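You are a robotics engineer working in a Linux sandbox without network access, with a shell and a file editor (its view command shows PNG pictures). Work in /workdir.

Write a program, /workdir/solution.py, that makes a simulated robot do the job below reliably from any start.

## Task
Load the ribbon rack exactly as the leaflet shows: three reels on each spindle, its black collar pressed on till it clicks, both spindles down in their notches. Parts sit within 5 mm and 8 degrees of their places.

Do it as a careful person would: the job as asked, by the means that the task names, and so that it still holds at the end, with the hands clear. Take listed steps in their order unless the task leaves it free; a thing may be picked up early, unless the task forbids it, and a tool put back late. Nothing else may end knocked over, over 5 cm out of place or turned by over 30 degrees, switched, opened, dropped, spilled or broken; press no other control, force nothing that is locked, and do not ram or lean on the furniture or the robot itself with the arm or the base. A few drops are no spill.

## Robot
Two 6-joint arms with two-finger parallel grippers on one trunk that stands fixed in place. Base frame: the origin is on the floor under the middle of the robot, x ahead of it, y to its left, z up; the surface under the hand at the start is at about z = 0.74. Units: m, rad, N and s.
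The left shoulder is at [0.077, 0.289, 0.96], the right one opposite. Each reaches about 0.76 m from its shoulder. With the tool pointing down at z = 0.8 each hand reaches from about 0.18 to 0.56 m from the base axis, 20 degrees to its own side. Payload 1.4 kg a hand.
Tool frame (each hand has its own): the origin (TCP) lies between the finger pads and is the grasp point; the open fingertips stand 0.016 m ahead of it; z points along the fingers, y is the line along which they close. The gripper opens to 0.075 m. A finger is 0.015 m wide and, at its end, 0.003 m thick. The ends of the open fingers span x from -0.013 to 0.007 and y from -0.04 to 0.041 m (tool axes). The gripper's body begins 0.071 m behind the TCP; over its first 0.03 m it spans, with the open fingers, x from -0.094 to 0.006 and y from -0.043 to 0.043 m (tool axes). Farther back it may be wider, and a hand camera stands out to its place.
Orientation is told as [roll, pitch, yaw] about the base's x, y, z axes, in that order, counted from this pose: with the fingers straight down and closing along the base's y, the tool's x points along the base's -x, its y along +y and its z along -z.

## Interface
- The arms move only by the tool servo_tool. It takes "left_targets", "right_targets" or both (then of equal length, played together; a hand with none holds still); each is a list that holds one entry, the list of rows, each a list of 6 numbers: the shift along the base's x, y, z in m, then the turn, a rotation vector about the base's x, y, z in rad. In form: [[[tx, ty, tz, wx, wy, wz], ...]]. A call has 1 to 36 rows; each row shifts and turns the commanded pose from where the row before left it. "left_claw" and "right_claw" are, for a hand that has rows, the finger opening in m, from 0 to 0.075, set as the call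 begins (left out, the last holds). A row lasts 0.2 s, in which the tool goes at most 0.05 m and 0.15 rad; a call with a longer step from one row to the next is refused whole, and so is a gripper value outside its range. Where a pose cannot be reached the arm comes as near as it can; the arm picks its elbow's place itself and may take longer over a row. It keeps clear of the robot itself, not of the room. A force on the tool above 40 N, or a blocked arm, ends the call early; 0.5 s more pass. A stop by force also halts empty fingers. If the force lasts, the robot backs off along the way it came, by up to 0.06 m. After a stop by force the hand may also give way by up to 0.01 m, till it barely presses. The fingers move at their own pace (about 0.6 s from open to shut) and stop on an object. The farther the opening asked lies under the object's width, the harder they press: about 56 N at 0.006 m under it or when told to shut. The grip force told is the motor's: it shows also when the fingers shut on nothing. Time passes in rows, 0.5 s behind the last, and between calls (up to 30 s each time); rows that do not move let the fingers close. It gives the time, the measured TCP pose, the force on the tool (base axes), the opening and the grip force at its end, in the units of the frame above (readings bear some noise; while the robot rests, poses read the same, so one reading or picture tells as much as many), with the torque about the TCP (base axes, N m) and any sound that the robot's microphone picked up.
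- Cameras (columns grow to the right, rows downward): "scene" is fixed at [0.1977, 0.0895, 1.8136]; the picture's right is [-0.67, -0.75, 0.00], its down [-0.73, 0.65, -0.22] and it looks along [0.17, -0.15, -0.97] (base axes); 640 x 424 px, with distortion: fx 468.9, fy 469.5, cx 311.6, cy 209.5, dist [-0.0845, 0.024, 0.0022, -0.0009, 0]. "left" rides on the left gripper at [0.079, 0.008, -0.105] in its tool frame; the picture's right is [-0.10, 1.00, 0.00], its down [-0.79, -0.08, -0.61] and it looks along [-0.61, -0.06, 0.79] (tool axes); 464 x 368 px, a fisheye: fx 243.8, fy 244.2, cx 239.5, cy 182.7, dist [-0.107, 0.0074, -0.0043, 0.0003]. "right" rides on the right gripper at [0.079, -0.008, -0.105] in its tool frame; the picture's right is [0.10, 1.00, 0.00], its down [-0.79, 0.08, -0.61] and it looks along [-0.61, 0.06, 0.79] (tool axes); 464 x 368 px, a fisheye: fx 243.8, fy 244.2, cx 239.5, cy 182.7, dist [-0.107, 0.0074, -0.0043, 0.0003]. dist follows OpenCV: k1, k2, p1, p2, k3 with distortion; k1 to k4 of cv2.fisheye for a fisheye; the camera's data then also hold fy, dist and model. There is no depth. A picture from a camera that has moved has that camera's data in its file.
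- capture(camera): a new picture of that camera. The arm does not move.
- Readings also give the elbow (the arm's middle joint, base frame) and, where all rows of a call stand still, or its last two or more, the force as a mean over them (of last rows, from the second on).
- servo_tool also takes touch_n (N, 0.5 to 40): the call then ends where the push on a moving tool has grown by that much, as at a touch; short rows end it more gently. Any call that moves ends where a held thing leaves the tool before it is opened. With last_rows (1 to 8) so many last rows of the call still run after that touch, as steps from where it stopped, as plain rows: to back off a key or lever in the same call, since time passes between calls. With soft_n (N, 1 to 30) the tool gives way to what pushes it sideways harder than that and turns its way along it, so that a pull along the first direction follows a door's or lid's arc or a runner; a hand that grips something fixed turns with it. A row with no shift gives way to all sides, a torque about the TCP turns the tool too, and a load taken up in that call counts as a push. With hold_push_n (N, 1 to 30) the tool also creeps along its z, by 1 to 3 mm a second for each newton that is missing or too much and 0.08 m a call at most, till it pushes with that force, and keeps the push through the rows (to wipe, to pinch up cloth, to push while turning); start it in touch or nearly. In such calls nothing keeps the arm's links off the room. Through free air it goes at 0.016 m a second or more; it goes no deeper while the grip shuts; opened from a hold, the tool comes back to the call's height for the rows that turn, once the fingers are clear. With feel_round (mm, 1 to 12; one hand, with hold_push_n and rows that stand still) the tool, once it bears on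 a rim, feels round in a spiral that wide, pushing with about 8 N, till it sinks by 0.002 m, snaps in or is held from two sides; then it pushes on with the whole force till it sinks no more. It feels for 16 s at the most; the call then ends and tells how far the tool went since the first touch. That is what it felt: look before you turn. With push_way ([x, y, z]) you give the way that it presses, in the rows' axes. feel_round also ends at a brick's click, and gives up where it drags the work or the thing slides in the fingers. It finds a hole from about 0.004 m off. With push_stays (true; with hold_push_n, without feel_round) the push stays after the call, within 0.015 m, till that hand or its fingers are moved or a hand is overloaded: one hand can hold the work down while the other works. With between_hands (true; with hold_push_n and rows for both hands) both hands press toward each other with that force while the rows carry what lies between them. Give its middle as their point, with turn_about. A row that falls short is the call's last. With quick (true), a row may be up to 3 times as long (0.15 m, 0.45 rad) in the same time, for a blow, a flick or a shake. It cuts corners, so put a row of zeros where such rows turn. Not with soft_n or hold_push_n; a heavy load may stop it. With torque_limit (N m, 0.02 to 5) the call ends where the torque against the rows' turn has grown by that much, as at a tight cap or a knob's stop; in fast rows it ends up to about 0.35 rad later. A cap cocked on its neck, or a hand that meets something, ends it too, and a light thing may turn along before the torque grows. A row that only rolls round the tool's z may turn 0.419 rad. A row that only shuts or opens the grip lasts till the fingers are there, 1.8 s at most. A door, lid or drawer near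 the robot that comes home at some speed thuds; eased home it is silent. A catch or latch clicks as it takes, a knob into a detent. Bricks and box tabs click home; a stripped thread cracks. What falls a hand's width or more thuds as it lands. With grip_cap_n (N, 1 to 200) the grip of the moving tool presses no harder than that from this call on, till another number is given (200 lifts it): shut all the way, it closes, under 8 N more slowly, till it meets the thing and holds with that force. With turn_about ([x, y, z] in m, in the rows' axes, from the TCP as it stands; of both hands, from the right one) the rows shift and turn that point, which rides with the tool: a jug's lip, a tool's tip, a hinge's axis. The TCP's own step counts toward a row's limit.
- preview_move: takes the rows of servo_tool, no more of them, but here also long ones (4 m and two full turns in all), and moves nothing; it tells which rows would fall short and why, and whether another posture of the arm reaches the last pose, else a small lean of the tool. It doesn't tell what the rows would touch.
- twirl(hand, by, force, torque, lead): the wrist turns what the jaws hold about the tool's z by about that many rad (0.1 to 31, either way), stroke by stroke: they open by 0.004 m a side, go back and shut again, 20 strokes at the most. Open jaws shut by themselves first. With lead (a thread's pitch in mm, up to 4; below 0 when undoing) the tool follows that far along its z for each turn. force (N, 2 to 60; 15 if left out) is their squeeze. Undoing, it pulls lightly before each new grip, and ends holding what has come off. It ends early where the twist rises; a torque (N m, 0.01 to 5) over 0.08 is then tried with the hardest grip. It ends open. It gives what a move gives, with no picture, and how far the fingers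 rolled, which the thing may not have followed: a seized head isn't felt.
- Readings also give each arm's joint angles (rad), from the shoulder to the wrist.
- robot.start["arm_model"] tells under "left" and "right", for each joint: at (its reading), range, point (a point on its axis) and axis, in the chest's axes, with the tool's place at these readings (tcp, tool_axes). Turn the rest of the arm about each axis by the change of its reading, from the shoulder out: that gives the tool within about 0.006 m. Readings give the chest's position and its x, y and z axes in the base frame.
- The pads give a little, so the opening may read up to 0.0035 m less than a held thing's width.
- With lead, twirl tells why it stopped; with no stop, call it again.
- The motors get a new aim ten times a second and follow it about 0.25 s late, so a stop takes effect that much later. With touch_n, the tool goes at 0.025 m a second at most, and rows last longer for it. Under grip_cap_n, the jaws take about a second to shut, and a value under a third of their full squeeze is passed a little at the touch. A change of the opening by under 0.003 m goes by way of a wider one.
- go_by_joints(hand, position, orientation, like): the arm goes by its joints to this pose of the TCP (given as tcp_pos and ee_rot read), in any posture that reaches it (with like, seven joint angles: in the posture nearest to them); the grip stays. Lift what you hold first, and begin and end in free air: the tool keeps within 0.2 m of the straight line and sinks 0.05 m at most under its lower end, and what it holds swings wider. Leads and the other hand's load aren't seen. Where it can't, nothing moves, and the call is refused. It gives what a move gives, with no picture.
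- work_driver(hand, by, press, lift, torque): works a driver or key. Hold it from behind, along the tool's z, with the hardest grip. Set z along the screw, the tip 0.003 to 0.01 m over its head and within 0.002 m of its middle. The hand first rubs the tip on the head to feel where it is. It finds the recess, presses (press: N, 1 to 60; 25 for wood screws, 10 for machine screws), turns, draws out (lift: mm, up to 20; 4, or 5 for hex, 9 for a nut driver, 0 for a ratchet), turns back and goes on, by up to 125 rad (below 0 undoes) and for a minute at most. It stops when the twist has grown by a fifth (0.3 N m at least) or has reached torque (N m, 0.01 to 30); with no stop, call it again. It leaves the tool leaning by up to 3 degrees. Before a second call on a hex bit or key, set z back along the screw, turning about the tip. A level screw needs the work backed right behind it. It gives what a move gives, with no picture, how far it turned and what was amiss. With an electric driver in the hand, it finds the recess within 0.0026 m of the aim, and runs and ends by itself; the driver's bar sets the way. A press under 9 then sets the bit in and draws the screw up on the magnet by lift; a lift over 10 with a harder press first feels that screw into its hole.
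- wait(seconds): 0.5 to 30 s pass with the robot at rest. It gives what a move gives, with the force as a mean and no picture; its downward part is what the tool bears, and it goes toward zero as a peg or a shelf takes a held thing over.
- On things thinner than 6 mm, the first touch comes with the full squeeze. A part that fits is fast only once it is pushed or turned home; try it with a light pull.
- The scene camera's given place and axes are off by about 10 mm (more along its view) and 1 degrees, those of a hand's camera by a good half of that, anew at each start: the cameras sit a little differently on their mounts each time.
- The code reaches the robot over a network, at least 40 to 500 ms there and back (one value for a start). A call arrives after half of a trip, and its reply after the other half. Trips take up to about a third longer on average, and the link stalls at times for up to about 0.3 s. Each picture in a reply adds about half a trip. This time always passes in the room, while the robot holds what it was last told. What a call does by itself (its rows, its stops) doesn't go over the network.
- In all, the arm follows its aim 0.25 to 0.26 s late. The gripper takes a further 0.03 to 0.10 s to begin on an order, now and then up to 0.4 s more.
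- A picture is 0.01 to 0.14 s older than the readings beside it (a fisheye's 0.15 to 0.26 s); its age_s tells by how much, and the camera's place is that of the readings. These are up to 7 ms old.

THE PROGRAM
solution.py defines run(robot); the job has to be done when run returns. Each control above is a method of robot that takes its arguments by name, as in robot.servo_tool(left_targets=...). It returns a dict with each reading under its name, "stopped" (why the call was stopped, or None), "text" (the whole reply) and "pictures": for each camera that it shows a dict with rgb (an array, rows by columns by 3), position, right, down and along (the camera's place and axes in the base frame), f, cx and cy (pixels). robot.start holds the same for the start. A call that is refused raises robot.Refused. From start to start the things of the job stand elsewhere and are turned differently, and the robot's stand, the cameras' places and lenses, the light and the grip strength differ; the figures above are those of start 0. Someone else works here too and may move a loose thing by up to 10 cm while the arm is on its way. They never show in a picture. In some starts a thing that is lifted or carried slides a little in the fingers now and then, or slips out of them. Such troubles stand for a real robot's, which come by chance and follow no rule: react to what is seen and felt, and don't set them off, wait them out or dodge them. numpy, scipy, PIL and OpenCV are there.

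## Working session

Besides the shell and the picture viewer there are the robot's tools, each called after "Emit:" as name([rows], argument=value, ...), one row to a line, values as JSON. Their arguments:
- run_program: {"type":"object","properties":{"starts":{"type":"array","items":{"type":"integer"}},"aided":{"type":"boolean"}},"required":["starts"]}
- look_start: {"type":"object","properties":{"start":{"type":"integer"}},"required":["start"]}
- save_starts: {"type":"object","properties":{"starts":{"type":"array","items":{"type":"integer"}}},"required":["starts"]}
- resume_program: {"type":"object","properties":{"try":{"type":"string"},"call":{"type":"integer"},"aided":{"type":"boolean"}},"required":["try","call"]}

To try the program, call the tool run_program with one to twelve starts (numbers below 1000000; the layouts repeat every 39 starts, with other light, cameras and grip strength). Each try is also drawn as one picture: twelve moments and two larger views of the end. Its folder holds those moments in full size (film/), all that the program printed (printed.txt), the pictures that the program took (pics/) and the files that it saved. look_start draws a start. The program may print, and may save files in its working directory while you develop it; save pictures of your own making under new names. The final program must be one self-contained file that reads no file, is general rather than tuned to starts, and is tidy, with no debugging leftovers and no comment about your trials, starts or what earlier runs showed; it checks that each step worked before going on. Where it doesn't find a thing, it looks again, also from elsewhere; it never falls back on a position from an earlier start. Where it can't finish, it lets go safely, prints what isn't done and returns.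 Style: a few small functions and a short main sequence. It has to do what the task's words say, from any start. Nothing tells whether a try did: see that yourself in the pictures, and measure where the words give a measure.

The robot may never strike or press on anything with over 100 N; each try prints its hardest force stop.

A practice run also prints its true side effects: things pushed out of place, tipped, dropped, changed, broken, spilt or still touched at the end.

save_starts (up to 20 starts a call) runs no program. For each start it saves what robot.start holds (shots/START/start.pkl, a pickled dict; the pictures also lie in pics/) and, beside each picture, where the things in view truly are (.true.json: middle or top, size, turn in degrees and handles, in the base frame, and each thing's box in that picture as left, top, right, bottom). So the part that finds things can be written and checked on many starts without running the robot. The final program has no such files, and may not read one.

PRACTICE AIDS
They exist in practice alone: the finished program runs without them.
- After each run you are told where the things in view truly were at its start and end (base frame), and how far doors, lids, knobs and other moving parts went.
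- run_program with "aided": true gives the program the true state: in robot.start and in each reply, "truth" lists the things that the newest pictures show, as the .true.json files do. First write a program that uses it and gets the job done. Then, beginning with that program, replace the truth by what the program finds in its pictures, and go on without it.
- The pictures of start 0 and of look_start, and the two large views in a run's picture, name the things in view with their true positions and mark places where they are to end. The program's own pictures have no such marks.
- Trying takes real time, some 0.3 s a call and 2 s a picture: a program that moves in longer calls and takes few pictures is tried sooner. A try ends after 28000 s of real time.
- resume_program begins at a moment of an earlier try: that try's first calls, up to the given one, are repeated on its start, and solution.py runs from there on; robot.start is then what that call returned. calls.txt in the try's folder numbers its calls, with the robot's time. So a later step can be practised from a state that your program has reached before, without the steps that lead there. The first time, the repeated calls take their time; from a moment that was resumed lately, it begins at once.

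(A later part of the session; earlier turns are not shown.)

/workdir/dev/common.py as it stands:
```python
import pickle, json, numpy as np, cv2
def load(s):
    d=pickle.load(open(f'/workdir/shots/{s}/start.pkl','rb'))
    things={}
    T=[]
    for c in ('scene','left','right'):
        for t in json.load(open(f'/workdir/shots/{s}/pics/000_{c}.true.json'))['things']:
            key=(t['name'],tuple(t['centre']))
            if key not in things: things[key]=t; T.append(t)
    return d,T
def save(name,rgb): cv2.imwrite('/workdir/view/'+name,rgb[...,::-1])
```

View /workdir/view/a.png

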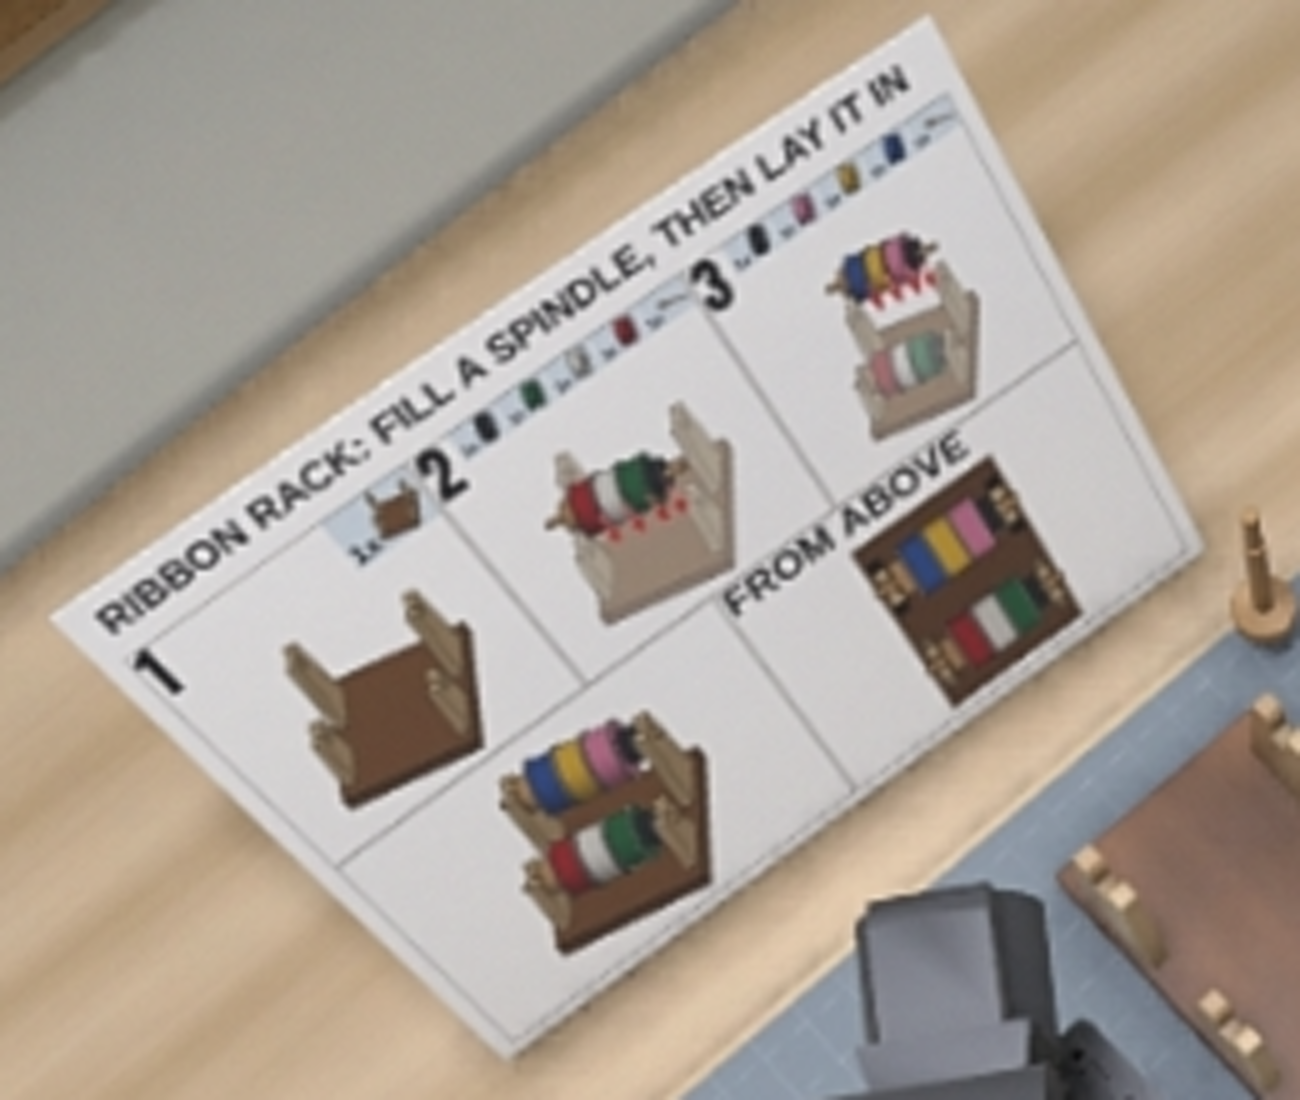

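View /workdir/view/b.png

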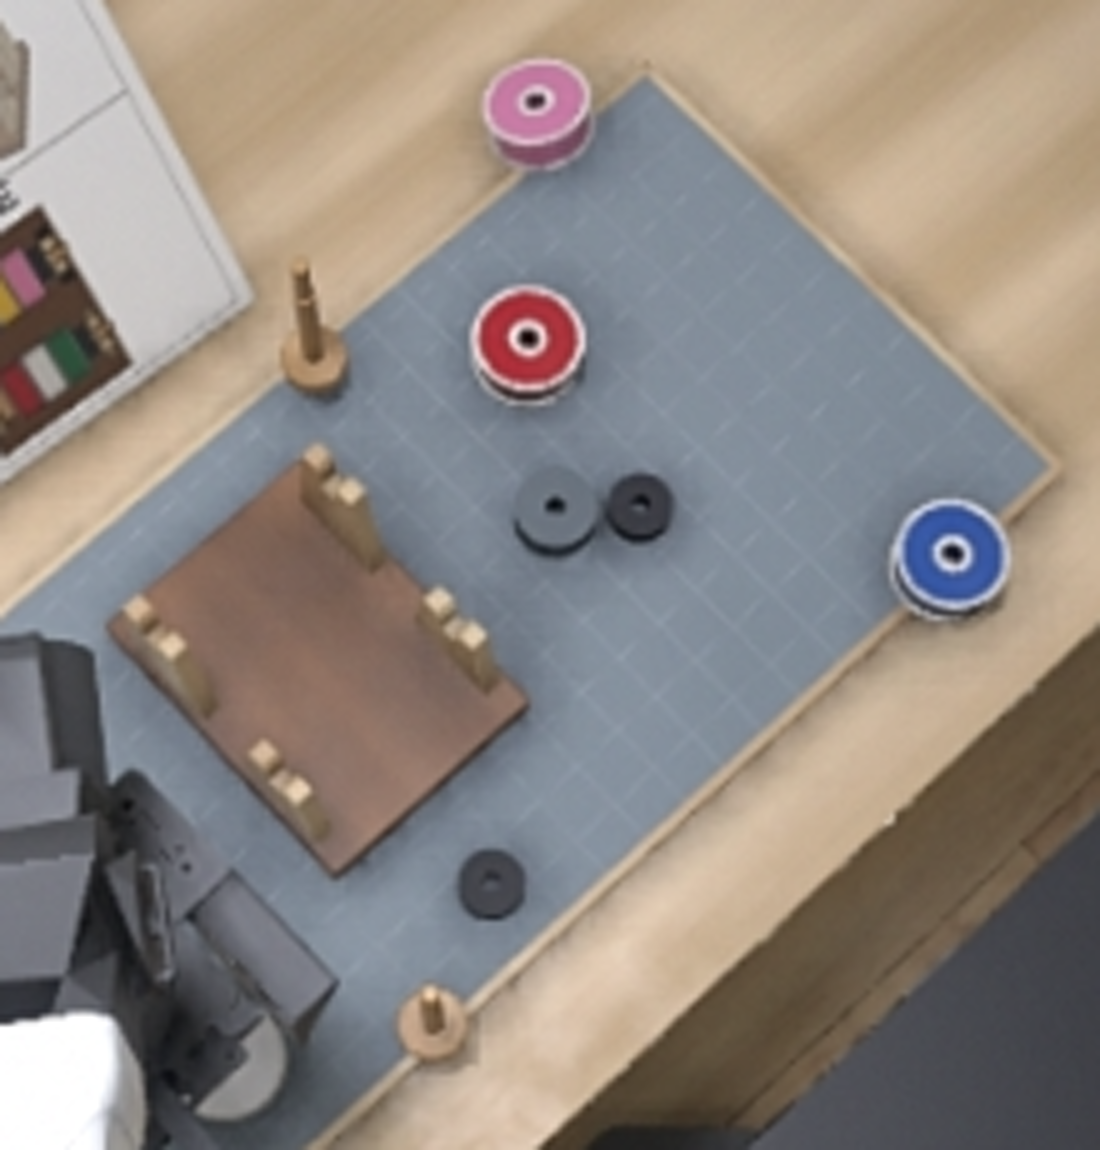

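View /workdir/view/c.png

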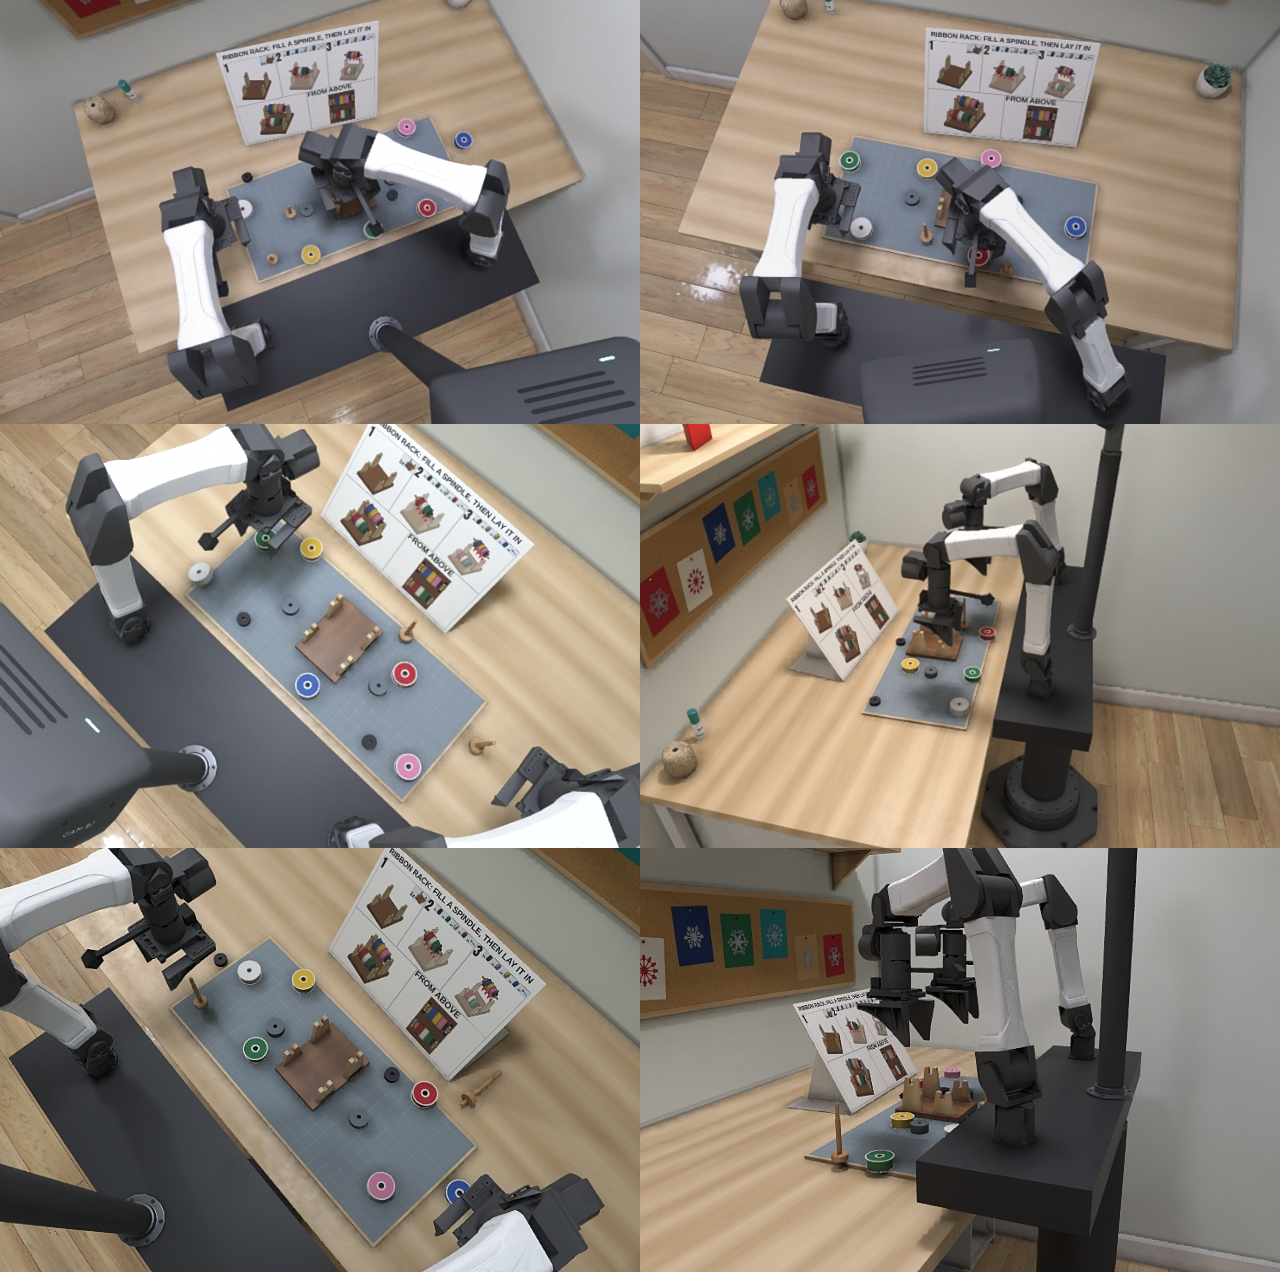

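```bash
cd /workdir; python3 -c "
import sys; sys.path.insert(0,'dev')
from common import *
for s in range(40):
    d,T=load(s)
    p=d['pictures']['scene']
    print(s,'cam',p['position'].round(2),p['f'],'L',d['left_tcp_pos'],'R',d['right_tcp_pos'], 'chest',d['chest position'])
    o=[]
    for t in sorted(T,key=lambda t:t['name']):
        n=t['name'].replace(' ribbon reel','').replace('wooden ','').replace('black ','').replace('ribbon ','').replace('project ','')
        o.append('%s(%.3f,%.3f,%.3f%s%s)'%(n,*t['centre'],(' T%d'%t['tilt'] if t.get('tilt') else ''),(' Y%.0f'%t['yaw'] if n in('rack','board') or t.get('tilt',0)>30 else '')))
    print('   ',' '.join(o))
"
```

```text
0 cam [0.2  0.09 1.81] 468.9 L [0.3118, 0.111, 0.9784] R [0.2647, -0.4582, 1.0094] chest [-0.0002, 0.0001, 0.9601]
    collar(0.328,-0.055,0.755) collar(0.415,-0.233,0.755) blue(0.295,-0.322,0.760) green(0.435,0.333,0.751) pink(0.600,-0.339,0.758 T15) red(0.511,-0.248,0.760) board(0.440,-0.065,0.754 Y-90) rack(0.460,-0.065,0.796 Y-90) white(0.349,0.089,0.760) spindle(0.572,-0.164,0.813) spindle(0.296,0.010,0.813) yellow(0.486,0.220,0.760)
1 cam [0.14 0.12 1.79] 360.6 L [0.2778, 0.2805, 0.9783] R [0.2734, -0.0088, 0.9787] chest [-0.0, 0.0, 0.9601]
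    collar(0.496,0.201,0.753 T27) collar(0.291,-0.185,0.755) blue(0.372,-0.463,0.751) green(0.216,-0.090,0.760) pink(0.470,-0.308,0.760) red(0.218,-0.262,0.760) leaflet(0.663,-0.047,0.873) board(0.340,-0.065,0.754 Y-90) rack(0.360,-0.065,0.796 Y-90) white(0.406,0.242,0.760) spindle(0.239,0.209,0.813) spindle(0.345,0.117,0.813) yellow(0.213,0.104,0.760)
2 cam [-0.02  0.01  2.07] 533.3 L [0.2577, 0.3468, 0.978] R [0.2707, 0.0397, 0.9776] chest [-0.0001, -0.0004, 0.9601]
    collar(0.345,0.404,0.755) collar(0.488,-0.049,0.755) blue(0.448,-0.207,0.760) green(0.505,0.406,0.760) pink(0.588,0.039,0.760) red(0.323,0.021,0.760) board(0.440,0.085,0.754 Y-90) rack(0.460,0.085,0.796 Y-90) white(0.331,0.326,0.760) spindle(0.297,-0.054,0.813) spindle(0.342,0.158,0.813) yellow(0.526,0.199,0.760)
3 cam [ 0.11 -0.16  1.82] 486.4 L [0.3398, 0.2022, 0.9784] R [0.2735, -0.4494, 1.0282] chest [0.0001, -0.0001, 0.9599]
    collar(0.244,0.177,0.755) collar(0.237,-0.217,0.755) blue(0.233,-0.036,0.760) green(0.420,0.280,0.760) pink(0.254,-0.311,0.760) red(0.400,-0.175,0.760) leaflet(0.650,0.022,0.873) board(0.340,-0.015,0.754 Y-90) rack(0.360,-0.015,0.796 Y-90) white(0.251,0.329,0.759 T19) spindle(0.469,-0.118,0.813) spindle(0.390,-0.392,0.804) yellow(0.477,0.183,0.760)
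4 cam [0.05 1.39 1.77] 533.3 L [0.2994, 0.2584, 0.9782] R [0.2662, -0.0654, 1.0157] chest [0.0001, -0.0, 0.9599]
    collar(0.515,0.328,0.755) collar(0.527,0.034,0.755) blue(0.290,-0.281,0.760) green(0.264,0.158,0.760) pink(0.440,-0.262,0.760) red(0.254,-0.064,0.760) board(0.390,0.035,0.754 Y-90) rack(0.410,0.035,0.796 Y-90) white(0.274,0.304,0.760) spindle(0.471,-0.089,0.813) spindle(0.338,-0.084,0.813) yellow(0.458,0.157,0.760)
5 cam [ 0.16 -0.24  1.76] 495.4 L [0.2505, 0.3076, 0.9783] R [0.3098, -0.3771, 0.9768] chest [0.0, 0.0002, 0.9599]
    collar(0.407,0.400,0.746) collar(0.509,-0.077,0.755) blue(0.437,-0.342,0.751) green(0.324,0.156,0.760) pink(0.329,-0.230,0.760) red(0.528,-0.154,0.760) board(0.390,0.035,0.754 Y-90) rack(0.410,0.035,0.796 Y-90) white(0.434,0.318,0.760) spindle(0.301,0.323,0.813) spindle(0.636,-0.224,0.751 T97 Y-93) yellow(0.513,0.218,0.760)
6 cam [-0.17  1.07  1.16] 533.3 L [0.297, 0.1532, 0.9786] R [0.3025, -0.1414, 0.9785] chest [-0.0001, -0.0, 0.9599]
    collar(0.410,-0.214,0.755) collar(0.494,-0.151,0.754 T35 Y50) blue(0.197,-0.342,0.760) green(0.325,0.263,0.760) pink(0.454,-0.377,0.760) red(0.499,-0.230,0.758 T16) leaflet(0.660,-0.184,0.873) board(0.340,-0.065,0.754 Y-90) rack(0.360,-0.065,0.796 Y-90) white(0.250,0.078,0.760) spindle(0.400,0.282,0.804) spindle(0.242,-0.088,0.813) yellow(0.392,0.052,0.760)
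7 cam [ 0.18 -0.11  1.78] 497.6 L [0.3397, 0.203, 0.9782] R [0.2653, -0.0615, 0.9785] chest [-0.0001, -0.0, 0.9599]
    collar(0.548,0.290,0.755) collar(0.402,-0.346,0.755) blue(0.353,-0.265,0.760) green(0.548,0.121,0.760) pink(0.506,-0.290,0.760) red(0.328,-0.070,0.760) board(0.440,-0.015,0.754 Y-90) rack(0.460,-0.015,0.796 Y-90) white(0.355,0.117,0.760) spindle(0.321,0.044,0.813) spindle(0.284,-0.291,0.804) yellow(0.364,0.330,0.759 T19)
8 cam [-0.    0.02  1.79] 492.6 L [0.2963, 0.2978, 0.978] R [0.3029, -0.384, 0.9743] chest [0.0001, 0.0, 0.9598]
    collar(0.228,0.186,0.755) collar(0.264,-0.289,0.755) blue(0.204,-0.205,0.760) green(0.402,0.271,0.760) pink(0.384,-0.242,0.760) red(0.395,-0.346,0.751) leaflet(0.632,0.103,0.873) board(0.340,0.035,0.754 Y-90) rack(0.360,0.035,0.796 Y-90) white(0.235,0.349,0.760) spindle(0.323,-0.164,0.813) spindle(0.365,0.137,0.813) yellow(0.207,0.088,0.760)
9 cam [ 0.19 -0.21  1.75] 411.4 L [0.3252, 0.3155, 0.9773] R [0.2985, -0.4046, 0.9762] chest [-0.0, -0.0001, 0.96]
    collar(0.456,0.291,0.755) collar(0.557,-0.194,0.755) blue(0.385,-0.132,0.760) green(0.436,0.204,0.760) pink(0.332,-0.331,0.760) red(0.433,-0.344,0.760) board(0.440,-0.015,0.754 Y-90) rack(0.460,-0.015,0.796 Y-90) white(0.560,0.249,0.760) spindle(0.598,-0.073,0.804) spindle(0.604,0.041,0.804) yellow(0.452,0.374,0.751)
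10 cam [0.01 0.04 1.75] 442.4 L [0.2962, 0.263, 1.0335] R [0.3066, -0.2988, 1.033] chest [0.0, 0.0001, 0.9599]
    collar(0.236,0.015,0.753 T31 Y145) collar(0.391,-0.242,0.755) blue(0.408,-0.159,0.760) green(0.303,0.244,0.760) pink(0.498,-0.130,0.760) red(0.299,-0.268,0.760) board(0.390,0.035,0.754 Y-90) rack(0.410,0.035,0.796 Y-90) white(0.441,0.400,0.756 T10) spindle(0.277,0.334,0.813) spindle(0.403,-0.317,0.804) yellow(0.473,0.164,0.760)
11 cam [0.09 0.1  1.83] 499.6 L [0.3141, 0.3518, 1.0037] R [0.2735, 0.0103, 0.9783] chest [-0.0002, 0.0001, 0.9599]
    collar(0.230,0.079,0.755) collar(0.389,-0.342,0.746) blue(0.498,-0.242,0.758 T16) green(0.418,0.352,0.760) pink(0.195,-0.100,0.760) red(0.317,-0.163,0.760) leaflet(0.670,-0.028,0.873) board(0.340,0.035,0.754 Y-90) rack(0.360,0.035,0.796 Y-90) white(0.279,0.398,0.756 T11) spindle(0.488,0.097,0.813) spindle(0.486,0.172,0.813) yellow(0.330,0.275,0.760)
12 cam [ 0.04 -0.05  1.78] 533.3 L [0.3239, 0.2272, 0.978] R [0.267, -0.0581, 0.9779] chest [-0.0001, 0.0002, 0.9599]
    collar(0.311,0.272,0.755) collar(0.343,-0.064,0.755) blue(0.263,-0.210,0.760) green(0.411,0.301,0.760) pink(0.359,-0.197,0.760) red(0.491,-0.202,0.760) leaflet(0.657,0.023,0.873) board(0.390,0.035,0.754 Y-90) rack(0.410,0.035,0.796 Y-90) white(0.429,0.208,0.760) spindle(0.243,0.034,0.813) spindle(0.472,-0.320,0.804) yellow(0.399,0.412,0.751)
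13 cam [ 0.15 -0.09  1.8 ] 446.6 L [0.2704, 0.0491, 0.9787] R [0.3361, -0.2073, 0.9783] chest [0.0, 0.0, 0.9599]
    collar(0.245,0.208,0.755) collar(0.521,-0.444,0.746) blue(0.427,-0.246,0.760) green(0.243,0.092,0.760) pink(0.419,-0.411,0.759 T18) red(0.512,-0.216,0.760) leaflet(0.707,-0.103,0.873) board(0.390,-0.065,0.754 Y-90) rack(0.410,-0.065,0.796 Y-90) white(0.261,-0.033,0.760) spindle(0.331,-0.215,0.813) spindle(0.276,-0.158,0.813) yellow(0.546,-0.052,0.759 T17)
14 cam [0.01 0.8  1.21] 485.6 L [0.3306, 0.263, 0.9786] R [0.2883, -0.4217, 1.0032] chest [0.0003, 0.0001, 0.9601]
    collar(0.421,-0.055,0.755) collar(0.184,-0.123,0.753 T27) blue(0.457,-0.288,0.751) green(0.197,0.372,0.760) pink(0.283,-0.249,0.760) red(0.515,-0.174,0.756 T10) leaflet(0.646,0.149,0.873) board(0.340,0.085,0.754 Y-90) rack(0.360,0.085,0.796 Y-90) white(0.475,0.331,0.760) spindle(0.410,-0.111,0.813) spindle(0.320,-0.014,0.813) yellow(0.478,0.244,0.760)
15 cam [ 0.16 -0.15  1.8 ] 426.7 L [0.3296, 0.2666, 0.9757] R [0.2703, -0.0353, 0.9784] chest [-0.0, -0.0001, 0.9599]
    collar(0.205,-0.069,0.755) collar(0.466,-0.078,0.755) blue(0.206,-0.258,0.760) green(0.332,0.237,0.760) pink(0.336,-0.355,0.751) red(0.472,-0.170,0.760) leaflet(0.669,0.100,0.873) board(0.340,0.035,0.754 Y-90) rack(0.360,0.035,0.796 Y-90) white(0.216,0.261,0.760) spindle(0.301,0.407,0.804) spindle(0.343,-0.162,0.813) yellow(0.470,0.168,0.760)
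16 cam [ 0.02 -0.26  2.08] 533.3 L [0.3044, 0.1395, 0.9782] R [0.3166, -0.1121, 0.9784] chest [0.0, -0.0, 0.96]
    collar(0.394,0.063,0.755) collar(0.419,-0.318,0.755) blue(0.498,-0.342,0.760) green(0.396,0.266,0.760) pink(0.332,-0.321,0.760) red(0.370,-0.447,0.751) board(0.440,-0.065,0.754 Y-90) rack(0.460,-0.065,0.796 Y-90) white(0.410,0.137,0.760) spindle(0.300,-0.023,0.813) spindle(0.587,0.063,0.813) yellow(0.518,0.122,0.760)
17 cam [ 0.22 -0.14  1.8 ] 400.3 L [0.2825, 0.2751, 1.0139] R [0.307, -0.3783, 0.9748] chest [-0.0, 0.0002, 0.9601]
    collar(0.469,0.391,0.755) collar(0.553,-0.217,0.751 T19) blue(0.513,-0.308,0.751) green(0.284,0.252,0.760) pink(0.411,-0.169,0.760) red(0.460,-0.044,0.760) board(0.390,0.085,0.754 Y-90) rack(0.410,0.085,0.796 Y-90) white(0.247,0.067,0.760) spindle(0.359,0.310,0.813) spindle(0.481,-0.134,0.813) yellow(0.539,0.264,0.760)
18 cam [ 0.3  -0.78  1.43] 533.3 L [0.2826, 0.1773, 1.0102] R [0.306, -0.1333, 0.9783] chest [0.0001, -0.0001, 0.9601]
    collar(0.537,-0.050,0.755) collar(0.606,-0.252,0.755) blue(0.679,-0.151,0.760) green(0.250,0.168,0.760) pink(0.793,-0.146,0.758 T16) red(0.738,-0.035,0.760) leaflet(0.651,0.340,0.873) board(0.499,0.053,0.754 Y-45) rack(0.513,0.067,0.796 Y-45) white(0.462,0.201,0.760) spindle(0.322,0.134,0.813) spindle(0.496,-0.172,0.804) yellow(0.327,0.047,0.760)
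19 cam [ 0.14 -0.22  1.77] 456.1 L [0.3419, 0.1979, 0.9786] R [0.2682, -0.4504, 1.0157] chest [0.0, 0.0, 0.9601]
    collar(0.262,0.291,0.755) collar(0.545,-0.130,0.753 T30) blue(0.303,-0.170,0.760) green(0.431,0.177,0.760) pink(0.465,-0.394,0.751) red(0.407,-0.251,0.760) board(0.390,-0.015,0.754 Y-90) rack(0.410,-0.015,0.796 Y-90) white(0.438,0.098,0.760) spindle(0.278,-0.088,0.813) spindle(0.301,-0.326,0.813) yellow(0.530,0.166,0.760)
20 cam [ 0.1  -0.18  2.16] 533.3 L [0.1814, 0.5303, 0.9789] R [0.3109, -0.3727, 0.9755] chest [0.0002, -0.0001, 0.96]
    collar(0.433,0.309,0.755) collar(0.302,0.146,0.755) blue(0.335,-0.092,0.760) green(0.360,0.408,0.760) pink(0.478,-0.119,0.760) red(0.617,-0.225,0.751) white(0.489,0.405,0.760) spindle(0.609,0.327,0.804) spindle(0.570,-0.142,0.813) yellow(0.506,0.318,0.760)
21 cam [ 0.13 -0.36  2.08] 533.3 L [0.3262, 0.3032, 0.9779] R [0.3052, -0.3812, 0.9753] chest [-0.0, 0.0001, 0.9598]
    collar(0.535,0.155,0.755) collar(0.283,-0.198,0.752 T25) blue(0.412,-0.269,0.760) green(0.297,0.272,0.760) pink(0.588,-0.144,0.760) red(0.504,-0.213,0.760) board(0.440,0.035,0.754 Y-90) rack(0.460,0.035,0.796 Y-90) white(0.355,0.381,0.759 T19) spindle(0.425,0.217,0.813) spindle(0.567,-0.057,0.813) yellow(0.479,0.340,0.760)
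22 cam [ 0.28 -0.16  1.78] 462.0 L [0.3138, 0.313, 1.0291] R [0.3091, -0.3751, 0.9756] chest [-0.0, 0.0002, 0.96]
    collar(0.434,0.210,0.755) collar(0.388,-0.121,0.755) blue(0.369,-0.227,0.760) green(0.482,0.405,0.760) pink(0.632,-0.049,0.760) red(0.501,-0.312,0.751) board(0.490,0.085,0.754 Y-90) rack(0.510,0.085,0.796 Y-90) white(0.637,0.221,0.760) spindle(0.551,0.285,0.813) spindle(0.359,0.027,0.813) yellow(0.358,0.342,0.760)
23 cam [0.21 0.03 1.85] 468.0 L [0.2582, 0.4639, 0.9782] R [0.2609, -0.4585, 1.0024] chest [0.0001, 0.0001, 0.9598]
    collar(0.665,0.192,0.746) collar(0.569,-0.247,0.755) blue(0.349,-0.246,0.760) green(0.463,0.262,0.760) pink(0.522,-0.461,0.751) red(0.606,-0.333,0.760) white(0.570,0.221,0.760) spindle(0.646,-0.135,0.804) spindle(0.453,-0.309,0.813) yellow(0.527,0.135,0.760)
24 cam [ 0.02 -0.16  1.76] 525.6 L [0.3264, 0.2245, 0.978] R [0.2862, -0.4236, 0.9764] chest [0.0001, -0.0001, 0.96]
    collar(0.221,0.353,0.755) collar(0.225,-0.334,0.746) blue(0.210,-0.237,0.760) green(0.219,0.013,0.760) pink(0.472,-0.120,0.760) red(0.463,-0.214,0.760) leaflet(0.658,0.033,0.873) board(0.340,0.035,0.754 Y-90) rack(0.360,0.035,0.796 Y-90) white(0.304,0.244,0.760) spindle(0.356,-0.119,0.814 T1) spindle(0.342,-0.325,0.804) yellow(0.438,0.171,0.760)
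25 cam [-0.08 -0.26  2.07] 533.3 L [0.3008, 0.1532, 0.9783] R [0.3185, -0.106, 0.9783] chest [0.0001, 0.0, 0.9601]
    collar(0.287,0.122,0.755) collar(0.501,-0.026,0.751 T21) blue(0.385,-0.337,0.760) green(0.349,0.190,0.760) pink(0.211,-0.092,0.760) red(0.256,-0.412,0.758 T17) leaflet(0.644,-0.016,0.873) board(0.340,-0.065,0.754 Y-90) rack(0.360,-0.065,0.796 Y-90) white(0.238,0.219,0.760) spindle(0.213,0.099,0.813) spindle(0.454,-0.275,0.813) yellow(0.420,0.042,0.760)
26 cam [ 0.13 -0.    1.79] 423.5 L [0.3218, 0.4006, 0.9777] R [0.3126, -0.3545, 0.9727] chest [0.0002, 0.0, 0.9599]
    collar(0.260,0.421,0.755) collar(0.225,-0.077,0.755) blue(0.468,-0.082,0.760) green(0.331,0.320,0.760) pink(0.222,-0.231,0.760) red(0.339,-0.160,0.760) leaflet(0.663,0.152,0.873) board(0.340,0.085,0.754 Y-90) rack(0.360,0.085,0.796 Y-90) white(0.333,0.418,0.760) spindle(0.230,0.020,0.813) spindle(0.387,-0.075,0.813) yellow(0.487,0.198,0.760)
27 cam [ 0.12 -0.02  1.86] 419.7 L [0.3315, 0.2175, 0.9783] R [0.2914, -0.4188, 0.9763] chest [-0.0001, 0.0001, 0.9599]
    collar(0.273,-0.140,0.755) collar(0.522,-0.177,0.755) blue(0.410,-0.322,0.760) green(0.348,0.384,0.751) pink(0.563,-0.363,0.756 T11) red(0.281,-0.346,0.760) board(0.390,-0.015,0.754 Y-90) rack(0.410,-0.015,0.796 Y-90) white(0.368,0.238,0.760) spindle(0.530,0.012,0.813) spindle(0.255,0.141,0.813) yellow(0.255,0.217,0.760)
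28 cam [ 0.19 -0.1   1.79] 426.2 L [0.2927, 0.2663, 1.0083] R [0.3034, -0.3818, 0.9732] chest [-0.0001, -0.0001, 0.96]
    collar(0.301,0.033,0.755) collar(0.498,-0.262,0.752 T25) blue(0.484,-0.112,0.760) green(0.441,0.299,0.760) pink(0.567,-0.031,0.760) red(0.417,-0.253,0.760) board(0.440,0.085,0.754 Y-90) rack(0.460,0.085,0.796 Y-90) white(0.324,0.320,0.760) spindle(0.313,0.106,0.813) spindle(0.319,-0.070,0.813) yellow(0.540,0.378,0.760)
29 cam [ 0.07 -0.19  1.78] 465.8 L [0.2888, 0.3031, 0.9782] R [0.3121, -0.3554, 0.9742] chest [0.0001, -0.0001, 0.96]
    collar(0.222,0.222,0.755) collar(0.234,-0.271,0.755) blue(0.446,-0.141,0.760) green(0.205,0.057,0.760) pink(0.511,-0.278,0.756 T11) red(0.227,-0.114,0.760) board(0.340,0.035,0.754 Y-90) rack(0.360,0.035,0.796 Y-90) white(0.467,0.161,0.760) spindle(0.255,0.381,0.804) spindle(0.496,-0.057,0.804) yellow(0.336,0.350,0.760)
30 cam [0.12 0.05 1.8 ] 438.8 L [0.2596, 0.37, 1.0252] R [0.3149, -0.3514, 0.9762] chest [0.0001, -0.0001, 0.9601]
    collar(0.218,0.261,0.755) collar(0.234,-0.190,0.755) blue(0.432,-0.280,0.756 T10) green(0.286,0.355,0.760) pink(0.277,-0.265,0.758 T15) red(0.454,-0.172,0.760) board(0.340,0.085,0.754 Y-90) rack(0.360,0.085,0.796 Y-90) white(0.201,0.136,0.760) spindle(0.378,0.355,0.813) spindle(0.419,-0.089,0.813) yellow(0.474,0.344,0.760)
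31 cam [-0.09 -0.45  2.07] 533.3 L [0.2754, 0.0276, 0.98] R [0.3163, -0.2363, 0.9782] chest [0.0, -0.0001, 0.96]
    collar(0.203,-0.230,0.755) collar(0.361,-0.306,0.755) blue(0.296,-0.390,0.760) green(0.274,0.011,0.760) pink(0.435,-0.490,0.751) red(0.487,-0.352,0.760) leaflet(0.677,-0.094,0.873) board(0.340,-0.115,0.754 Y-90) rack(0.360,-0.115,0.796 Y-90) white(0.214,0.113,0.760) spindle(0.486,0.052,0.813) spindle(0.214,-0.402,0.813) yellow(0.393,0.177,0.760)
32 cam [0.02 0.97 1.53] 533.3 L [0.3059, 0.1333, 0.9989] R [0.3061, -0.1332, 0.9808] chest [-0.0001, 0.0001, 0.96]
    collar(0.423,-0.138,0.755) collar(0.200,0.100,0.755) blue(0.497,-0.177,0.758 T17) green(0.407,0.262,0.760) pink(0.415,-0.295,0.760) red(0.224,-0.318,0.760) leaflet(0.672,-0.067,0.873) board(0.340,-0.015,0.754 Y-90) rack(0.360,-0.015,0.796 Y-90) white(0.275,0.273,0.760) spindle(0.234,-0.054,0.813) spindle(0.340,-0.383,0.804) yellow(0.484,0.181,0.760)
33 cam [ 0.18 -0.11  1.8 ] 533.3 L [0.3043, 0.2461, 1.0071] R [0.2878, -0.422, 0.9764] chest [-0.0001, -0.0, 0.9599]
    collar(0.233,0.013,0.752 T26) collar(0.458,-0.165,0.755) blue(0.281,-0.260,0.760) green(0.535,0.065,0.760) pink(0.274,-0.121,0.760) red(0.546,-0.353,0.759 T18) board(0.390,-0.065,0.754 Y-90) rack(0.410,-0.065,0.796 Y-90) white(0.300,0.195,0.760) spindle(0.359,0.102,0.813) spindle(0.525,-0.093,0.813) yellow(0.444,0.293,0.756 T12)
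34 cam [0.13 0.06 1.79] 366.1 L [0.3149, 0.2369, 1.0183] R [0.3077, -0.3017, 1.0179] chest [-0.0001, 0.0001, 0.9603]
    collar(0.342,0.206,0.755) collar(0.235,-0.162,0.753 T30) blue(0.274,0.082,0.760) green(0.399,0.279,0.760) pink(0.390,-0.330,0.756 T10) red(0.358,-0.162,0.760) board(0.390,0.035,0.754 Y-90) rack(0.410,0.035,0.796 Y-90) white(0.497,0.343,0.760) spindle(0.266,0.277,0.813) spindle(0.531,-0.296,0.813) yellow(0.493,0.184,0.760)
35 cam [0.34 0.63 1.36] 488.4 L [0.3045, 0.1335, 0.9784] R [0.3197, -0.1001, 0.9783] chest [-0.0001, 0.0, 0.9601]
    collar(0.292,0.002,0.755) collar(0.528,0.015,0.755) blue(0.471,-0.457,0.751) green(0.281,0.201,0.760) pink(0.463,-0.306,0.760) red(0.290,-0.395,0.760) leaflet(0.728,-0.127,0.873) board(0.390,-0.065,0.754 Y-90) rack(0.410,-0.065,0.796 Y-90) white(0.265,0.074,0.760) spindle(0.551,-0.095,0.804) spindle(0.495,0.075,0.813) yellow(0.456,0.187,0.760)
36 cam [0.2  0.11 1.84] 411.4 L [0.289, 0.2706, 1.0315] R [0.3072, -0.3745, 0.9728] chest [-0.0, 0.0001, 0.9601]
    collar(0.417,0.406,0.746) collar(0.357,-0.345,0.746) blue(0.514,-0.186,0.760) green(0.447,0.242,0.760) pink(0.636,-0.280,0.751) red(0.307,-0.026,0.760) board(0.440,0.035,0.754 Y-90) rack(0.460,0.035,0.796 Y-90) white(0.599,0.033,0.758 T16) spindle(0.294,0.246,0.813) spindle(0.493,0.155,0.813) yellow(0.584,0.309,0.760)
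37 cam [ 0.13 -0.28  1.81] 474.3 L [0.2849, 0.2719, 0.9781] R [0.2715, -0.0228, 0.9785] chest [0.0001, -0.0001, 0.96]
    collar(0.538,0.116,0.755) collar(0.457,-0.192,0.755) blue(0.565,-0.322,0.751) green(0.457,0.316,0.760) pink(0.447,-0.342,0.751) red(0.289,-0.260,0.760) leaflet(0.675,0.071,0.873) board(0.390,0.035,0.754 Y-90) rack(0.410,0.035,0.796 Y-90) white(0.270,0.061,0.760) spindle(0.354,0.268,0.760 T97 Y-176) spindle(0.248,-0.174,0.813) yellow(0.282,0.354,0.760)
38 cam [ 0.14 -0.29  1.83] 510.8 L [0.2962, 0.1538, 1.0107] R [0.2586, -0.4692, 1.0155] chest [0.0001, -0.0001, 0.9599]
    collar(0.302,0.064,0.755) collar(0.414,-0.265,0.755) blue(0.506,-0.251,0.760) green(0.405,0.215,0.760) pink(0.314,-0.288,0.760) red(0.600,-0.414,0.757 T14) board(0.440,-0.065,0.754 Y-90) rack(0.460,-0.065,0.796 Y-90) white(0.299,-0.054,0.760) spindle(0.543,0.046,0.760 T98 Y-106) spindle(0.622,-0.339,0.804) yellow(0.497,0.283,0.758 T17)
39 cam [0.07 0.18 2.13] 533.3 L [0.31, 0.114, 0.979] R [0.2639, -0.4579, 1.0148] chest [-0.0, 0.0002, 0.96]
    collar(0.328,-0.055,0.755) collar(0.415,-0.233,0.755) blue(0.295,-0.322,0.760) green(0.435,0.333,0.751) pink(0.600,-0.339,0.758 T15) red(0.511,-0.248,0.760) board(0.440,-0.065,0.754 Y-90) rack(0.460,-0.065,0.796 Y-90) white(0.349,0.089,0.760) spindle(0.572,-0.164,0.813) spindle(0.296,0.010,0.813) yellow(0.486,0.220,0.760)
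```

```bash
cd /workdir; python3 -c "
import sys; sys.path.insert(0,'dev')
from common import *
def proj(p,X):
    R=np.array([p['right'],p['down'],p['along']]); c=(X-p['position'])@R.T
    K=np.array([[p['f'],0,p['cx']],[0,p['fy'],p['cy']],[0,0,1]])
    return cv2.projectPoints(c.reshape(-1,1,3),np.zeros(3),np.zeros(3),K,p['dist'])[0].reshape(X.shape[:-1]+(2,))
tiles=[]
for s in range(40):
    d,T=load(s); p=d['pictures']['scene']
    r=[t for t in T if 'rack' in t['name']]
    L=[t for t in T if 'leaf' in t['name']]
    if L: print(s,L[0]['centre'],L[0]['size'],L[0]['yaw'],L[0]['foot_top_z'],np.array(L[0]['centre'])-r[0]['centre'])
    if r: c=np.array(r[0]['centre']); a=np.radians(r[0]['yaw']+90)
    else: c=np.array([0.51,0.085 if s==20 else -0.06,0]); a=0
    f=np.array([np.cos(a),np.sin(a),0]); l=np.array([-f[1],f[0],0])
    o=c+0.30*f; o[2]=0.873
    up=np.array([0,0,1])*np.sin(1.0)+f*np.cos(1.0)
    u,v=np.meshgrid(np.linspace(.33,-.33,400),np.linspace(.17,-.17,206))
    X=o+u[...,None]*l+v[...,None]*up
    m=proj(p,X).astype(np.float32)
    t=cv2.remap(p['rgb'],m[...,0],m[...,1],cv2.INTER_CUBIC)
    cv2.putText(t,str(s),(5,20),0,0.7,(255,0,0),2)
    tiles.append(t)
save('a.png',np.vstack([np.hstack(tiles[i:i+5]) for i in range(0,40,5)]))
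"
```

```text
1 [0.663, -0.047, 0.873] [0.42, 0.193, 0.265] -98.0 [0.74, 1.005] [0.303 0.018 0.077]
3 [0.65, 0.022, 0.873] [0.42, 0.193, 0.265] -93.0 [0.74, 1.005] [0.29  0.037 0.077]
6 [0.66, -0.184, 0.873] [0.42, 0.193, 0.265] -85.0 [0.74, 1.005] [ 0.3   -0.119  0.077]
8 [0.632, 0.103, 0.873] [0.42, 0.193, 0.265] -91.0 [0.74, 1.005] [0.272 0.068 0.077]
11 [0.67, -0.028, 0.873] [0.42, 0.193, 0.265] -99.0 [0.74, 1.005] [ 0.31  -0.063  0.077]
12 [0.657, 0.023, 0.873] [0.42, 0.193, 0.265] -90.0 [0.74, 1.005] [ 0.247 -0.012  0.077]
13 [0.707, -0.103, 0.873] [0.42, 0.193, 0.265] -86.0 [0.74, 1.005] [ 0.297 -0.038  0.077]
14 [0.646, 0.149, 0.873] [0.42, 0.193, 0.265] -91.0 [0.74, 1.005] [0.286 0.064 0.077]
15 [0.669, 0.1, 0.873] [0.42, 0.193, 0.265] -82.0 [0.74, 1.005] [0.309 0.065 0.077]
18 [0.651, 0.34, 0.873] [0.42, 0.193, 0.265] -57.0 [0.74, 1.005] [0.138 0.273 0.077]
24 [0.658, 0.033, 0.873] [0.42, 0.193, 0.265] -91.0 [0.74, 1.005] [ 0.298 -0.002  0.077]
25 [0.644, -0.016, 0.873] [0.42, 0.193, 0.265] -87.0 [0.74, 1.005] [0.284 0.049 0.077]
26 [0.663, 0.152, 0.873] [0.42, 0.193, 0.265] -93.0 [0.74, 1.005] [0.303 0.067 0.077]
31 [0.677, -0.094, 0.873] [0.42, 0.193, 0.265] -101.0 [0.74, 1.005] [0.317 0.021 0.077]
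32 [0.672, -0.067, 0.873] [0.42, 0.193, 0.265] -92.0 [0.74, 1.005] [ 0.312 -0.052  0.077]
35 [0.728, -0.127, 0.873] [0.42, 0.193, 0.265] -100.0 [0.74, 1.005] [ 0.318 -0.062  0.077]
37 [0.675, 0.071, 0.873] [0.42, 0.193, 0.265] -90.0 [0.74, 1.005] [0.265 0.036 0.077]
```

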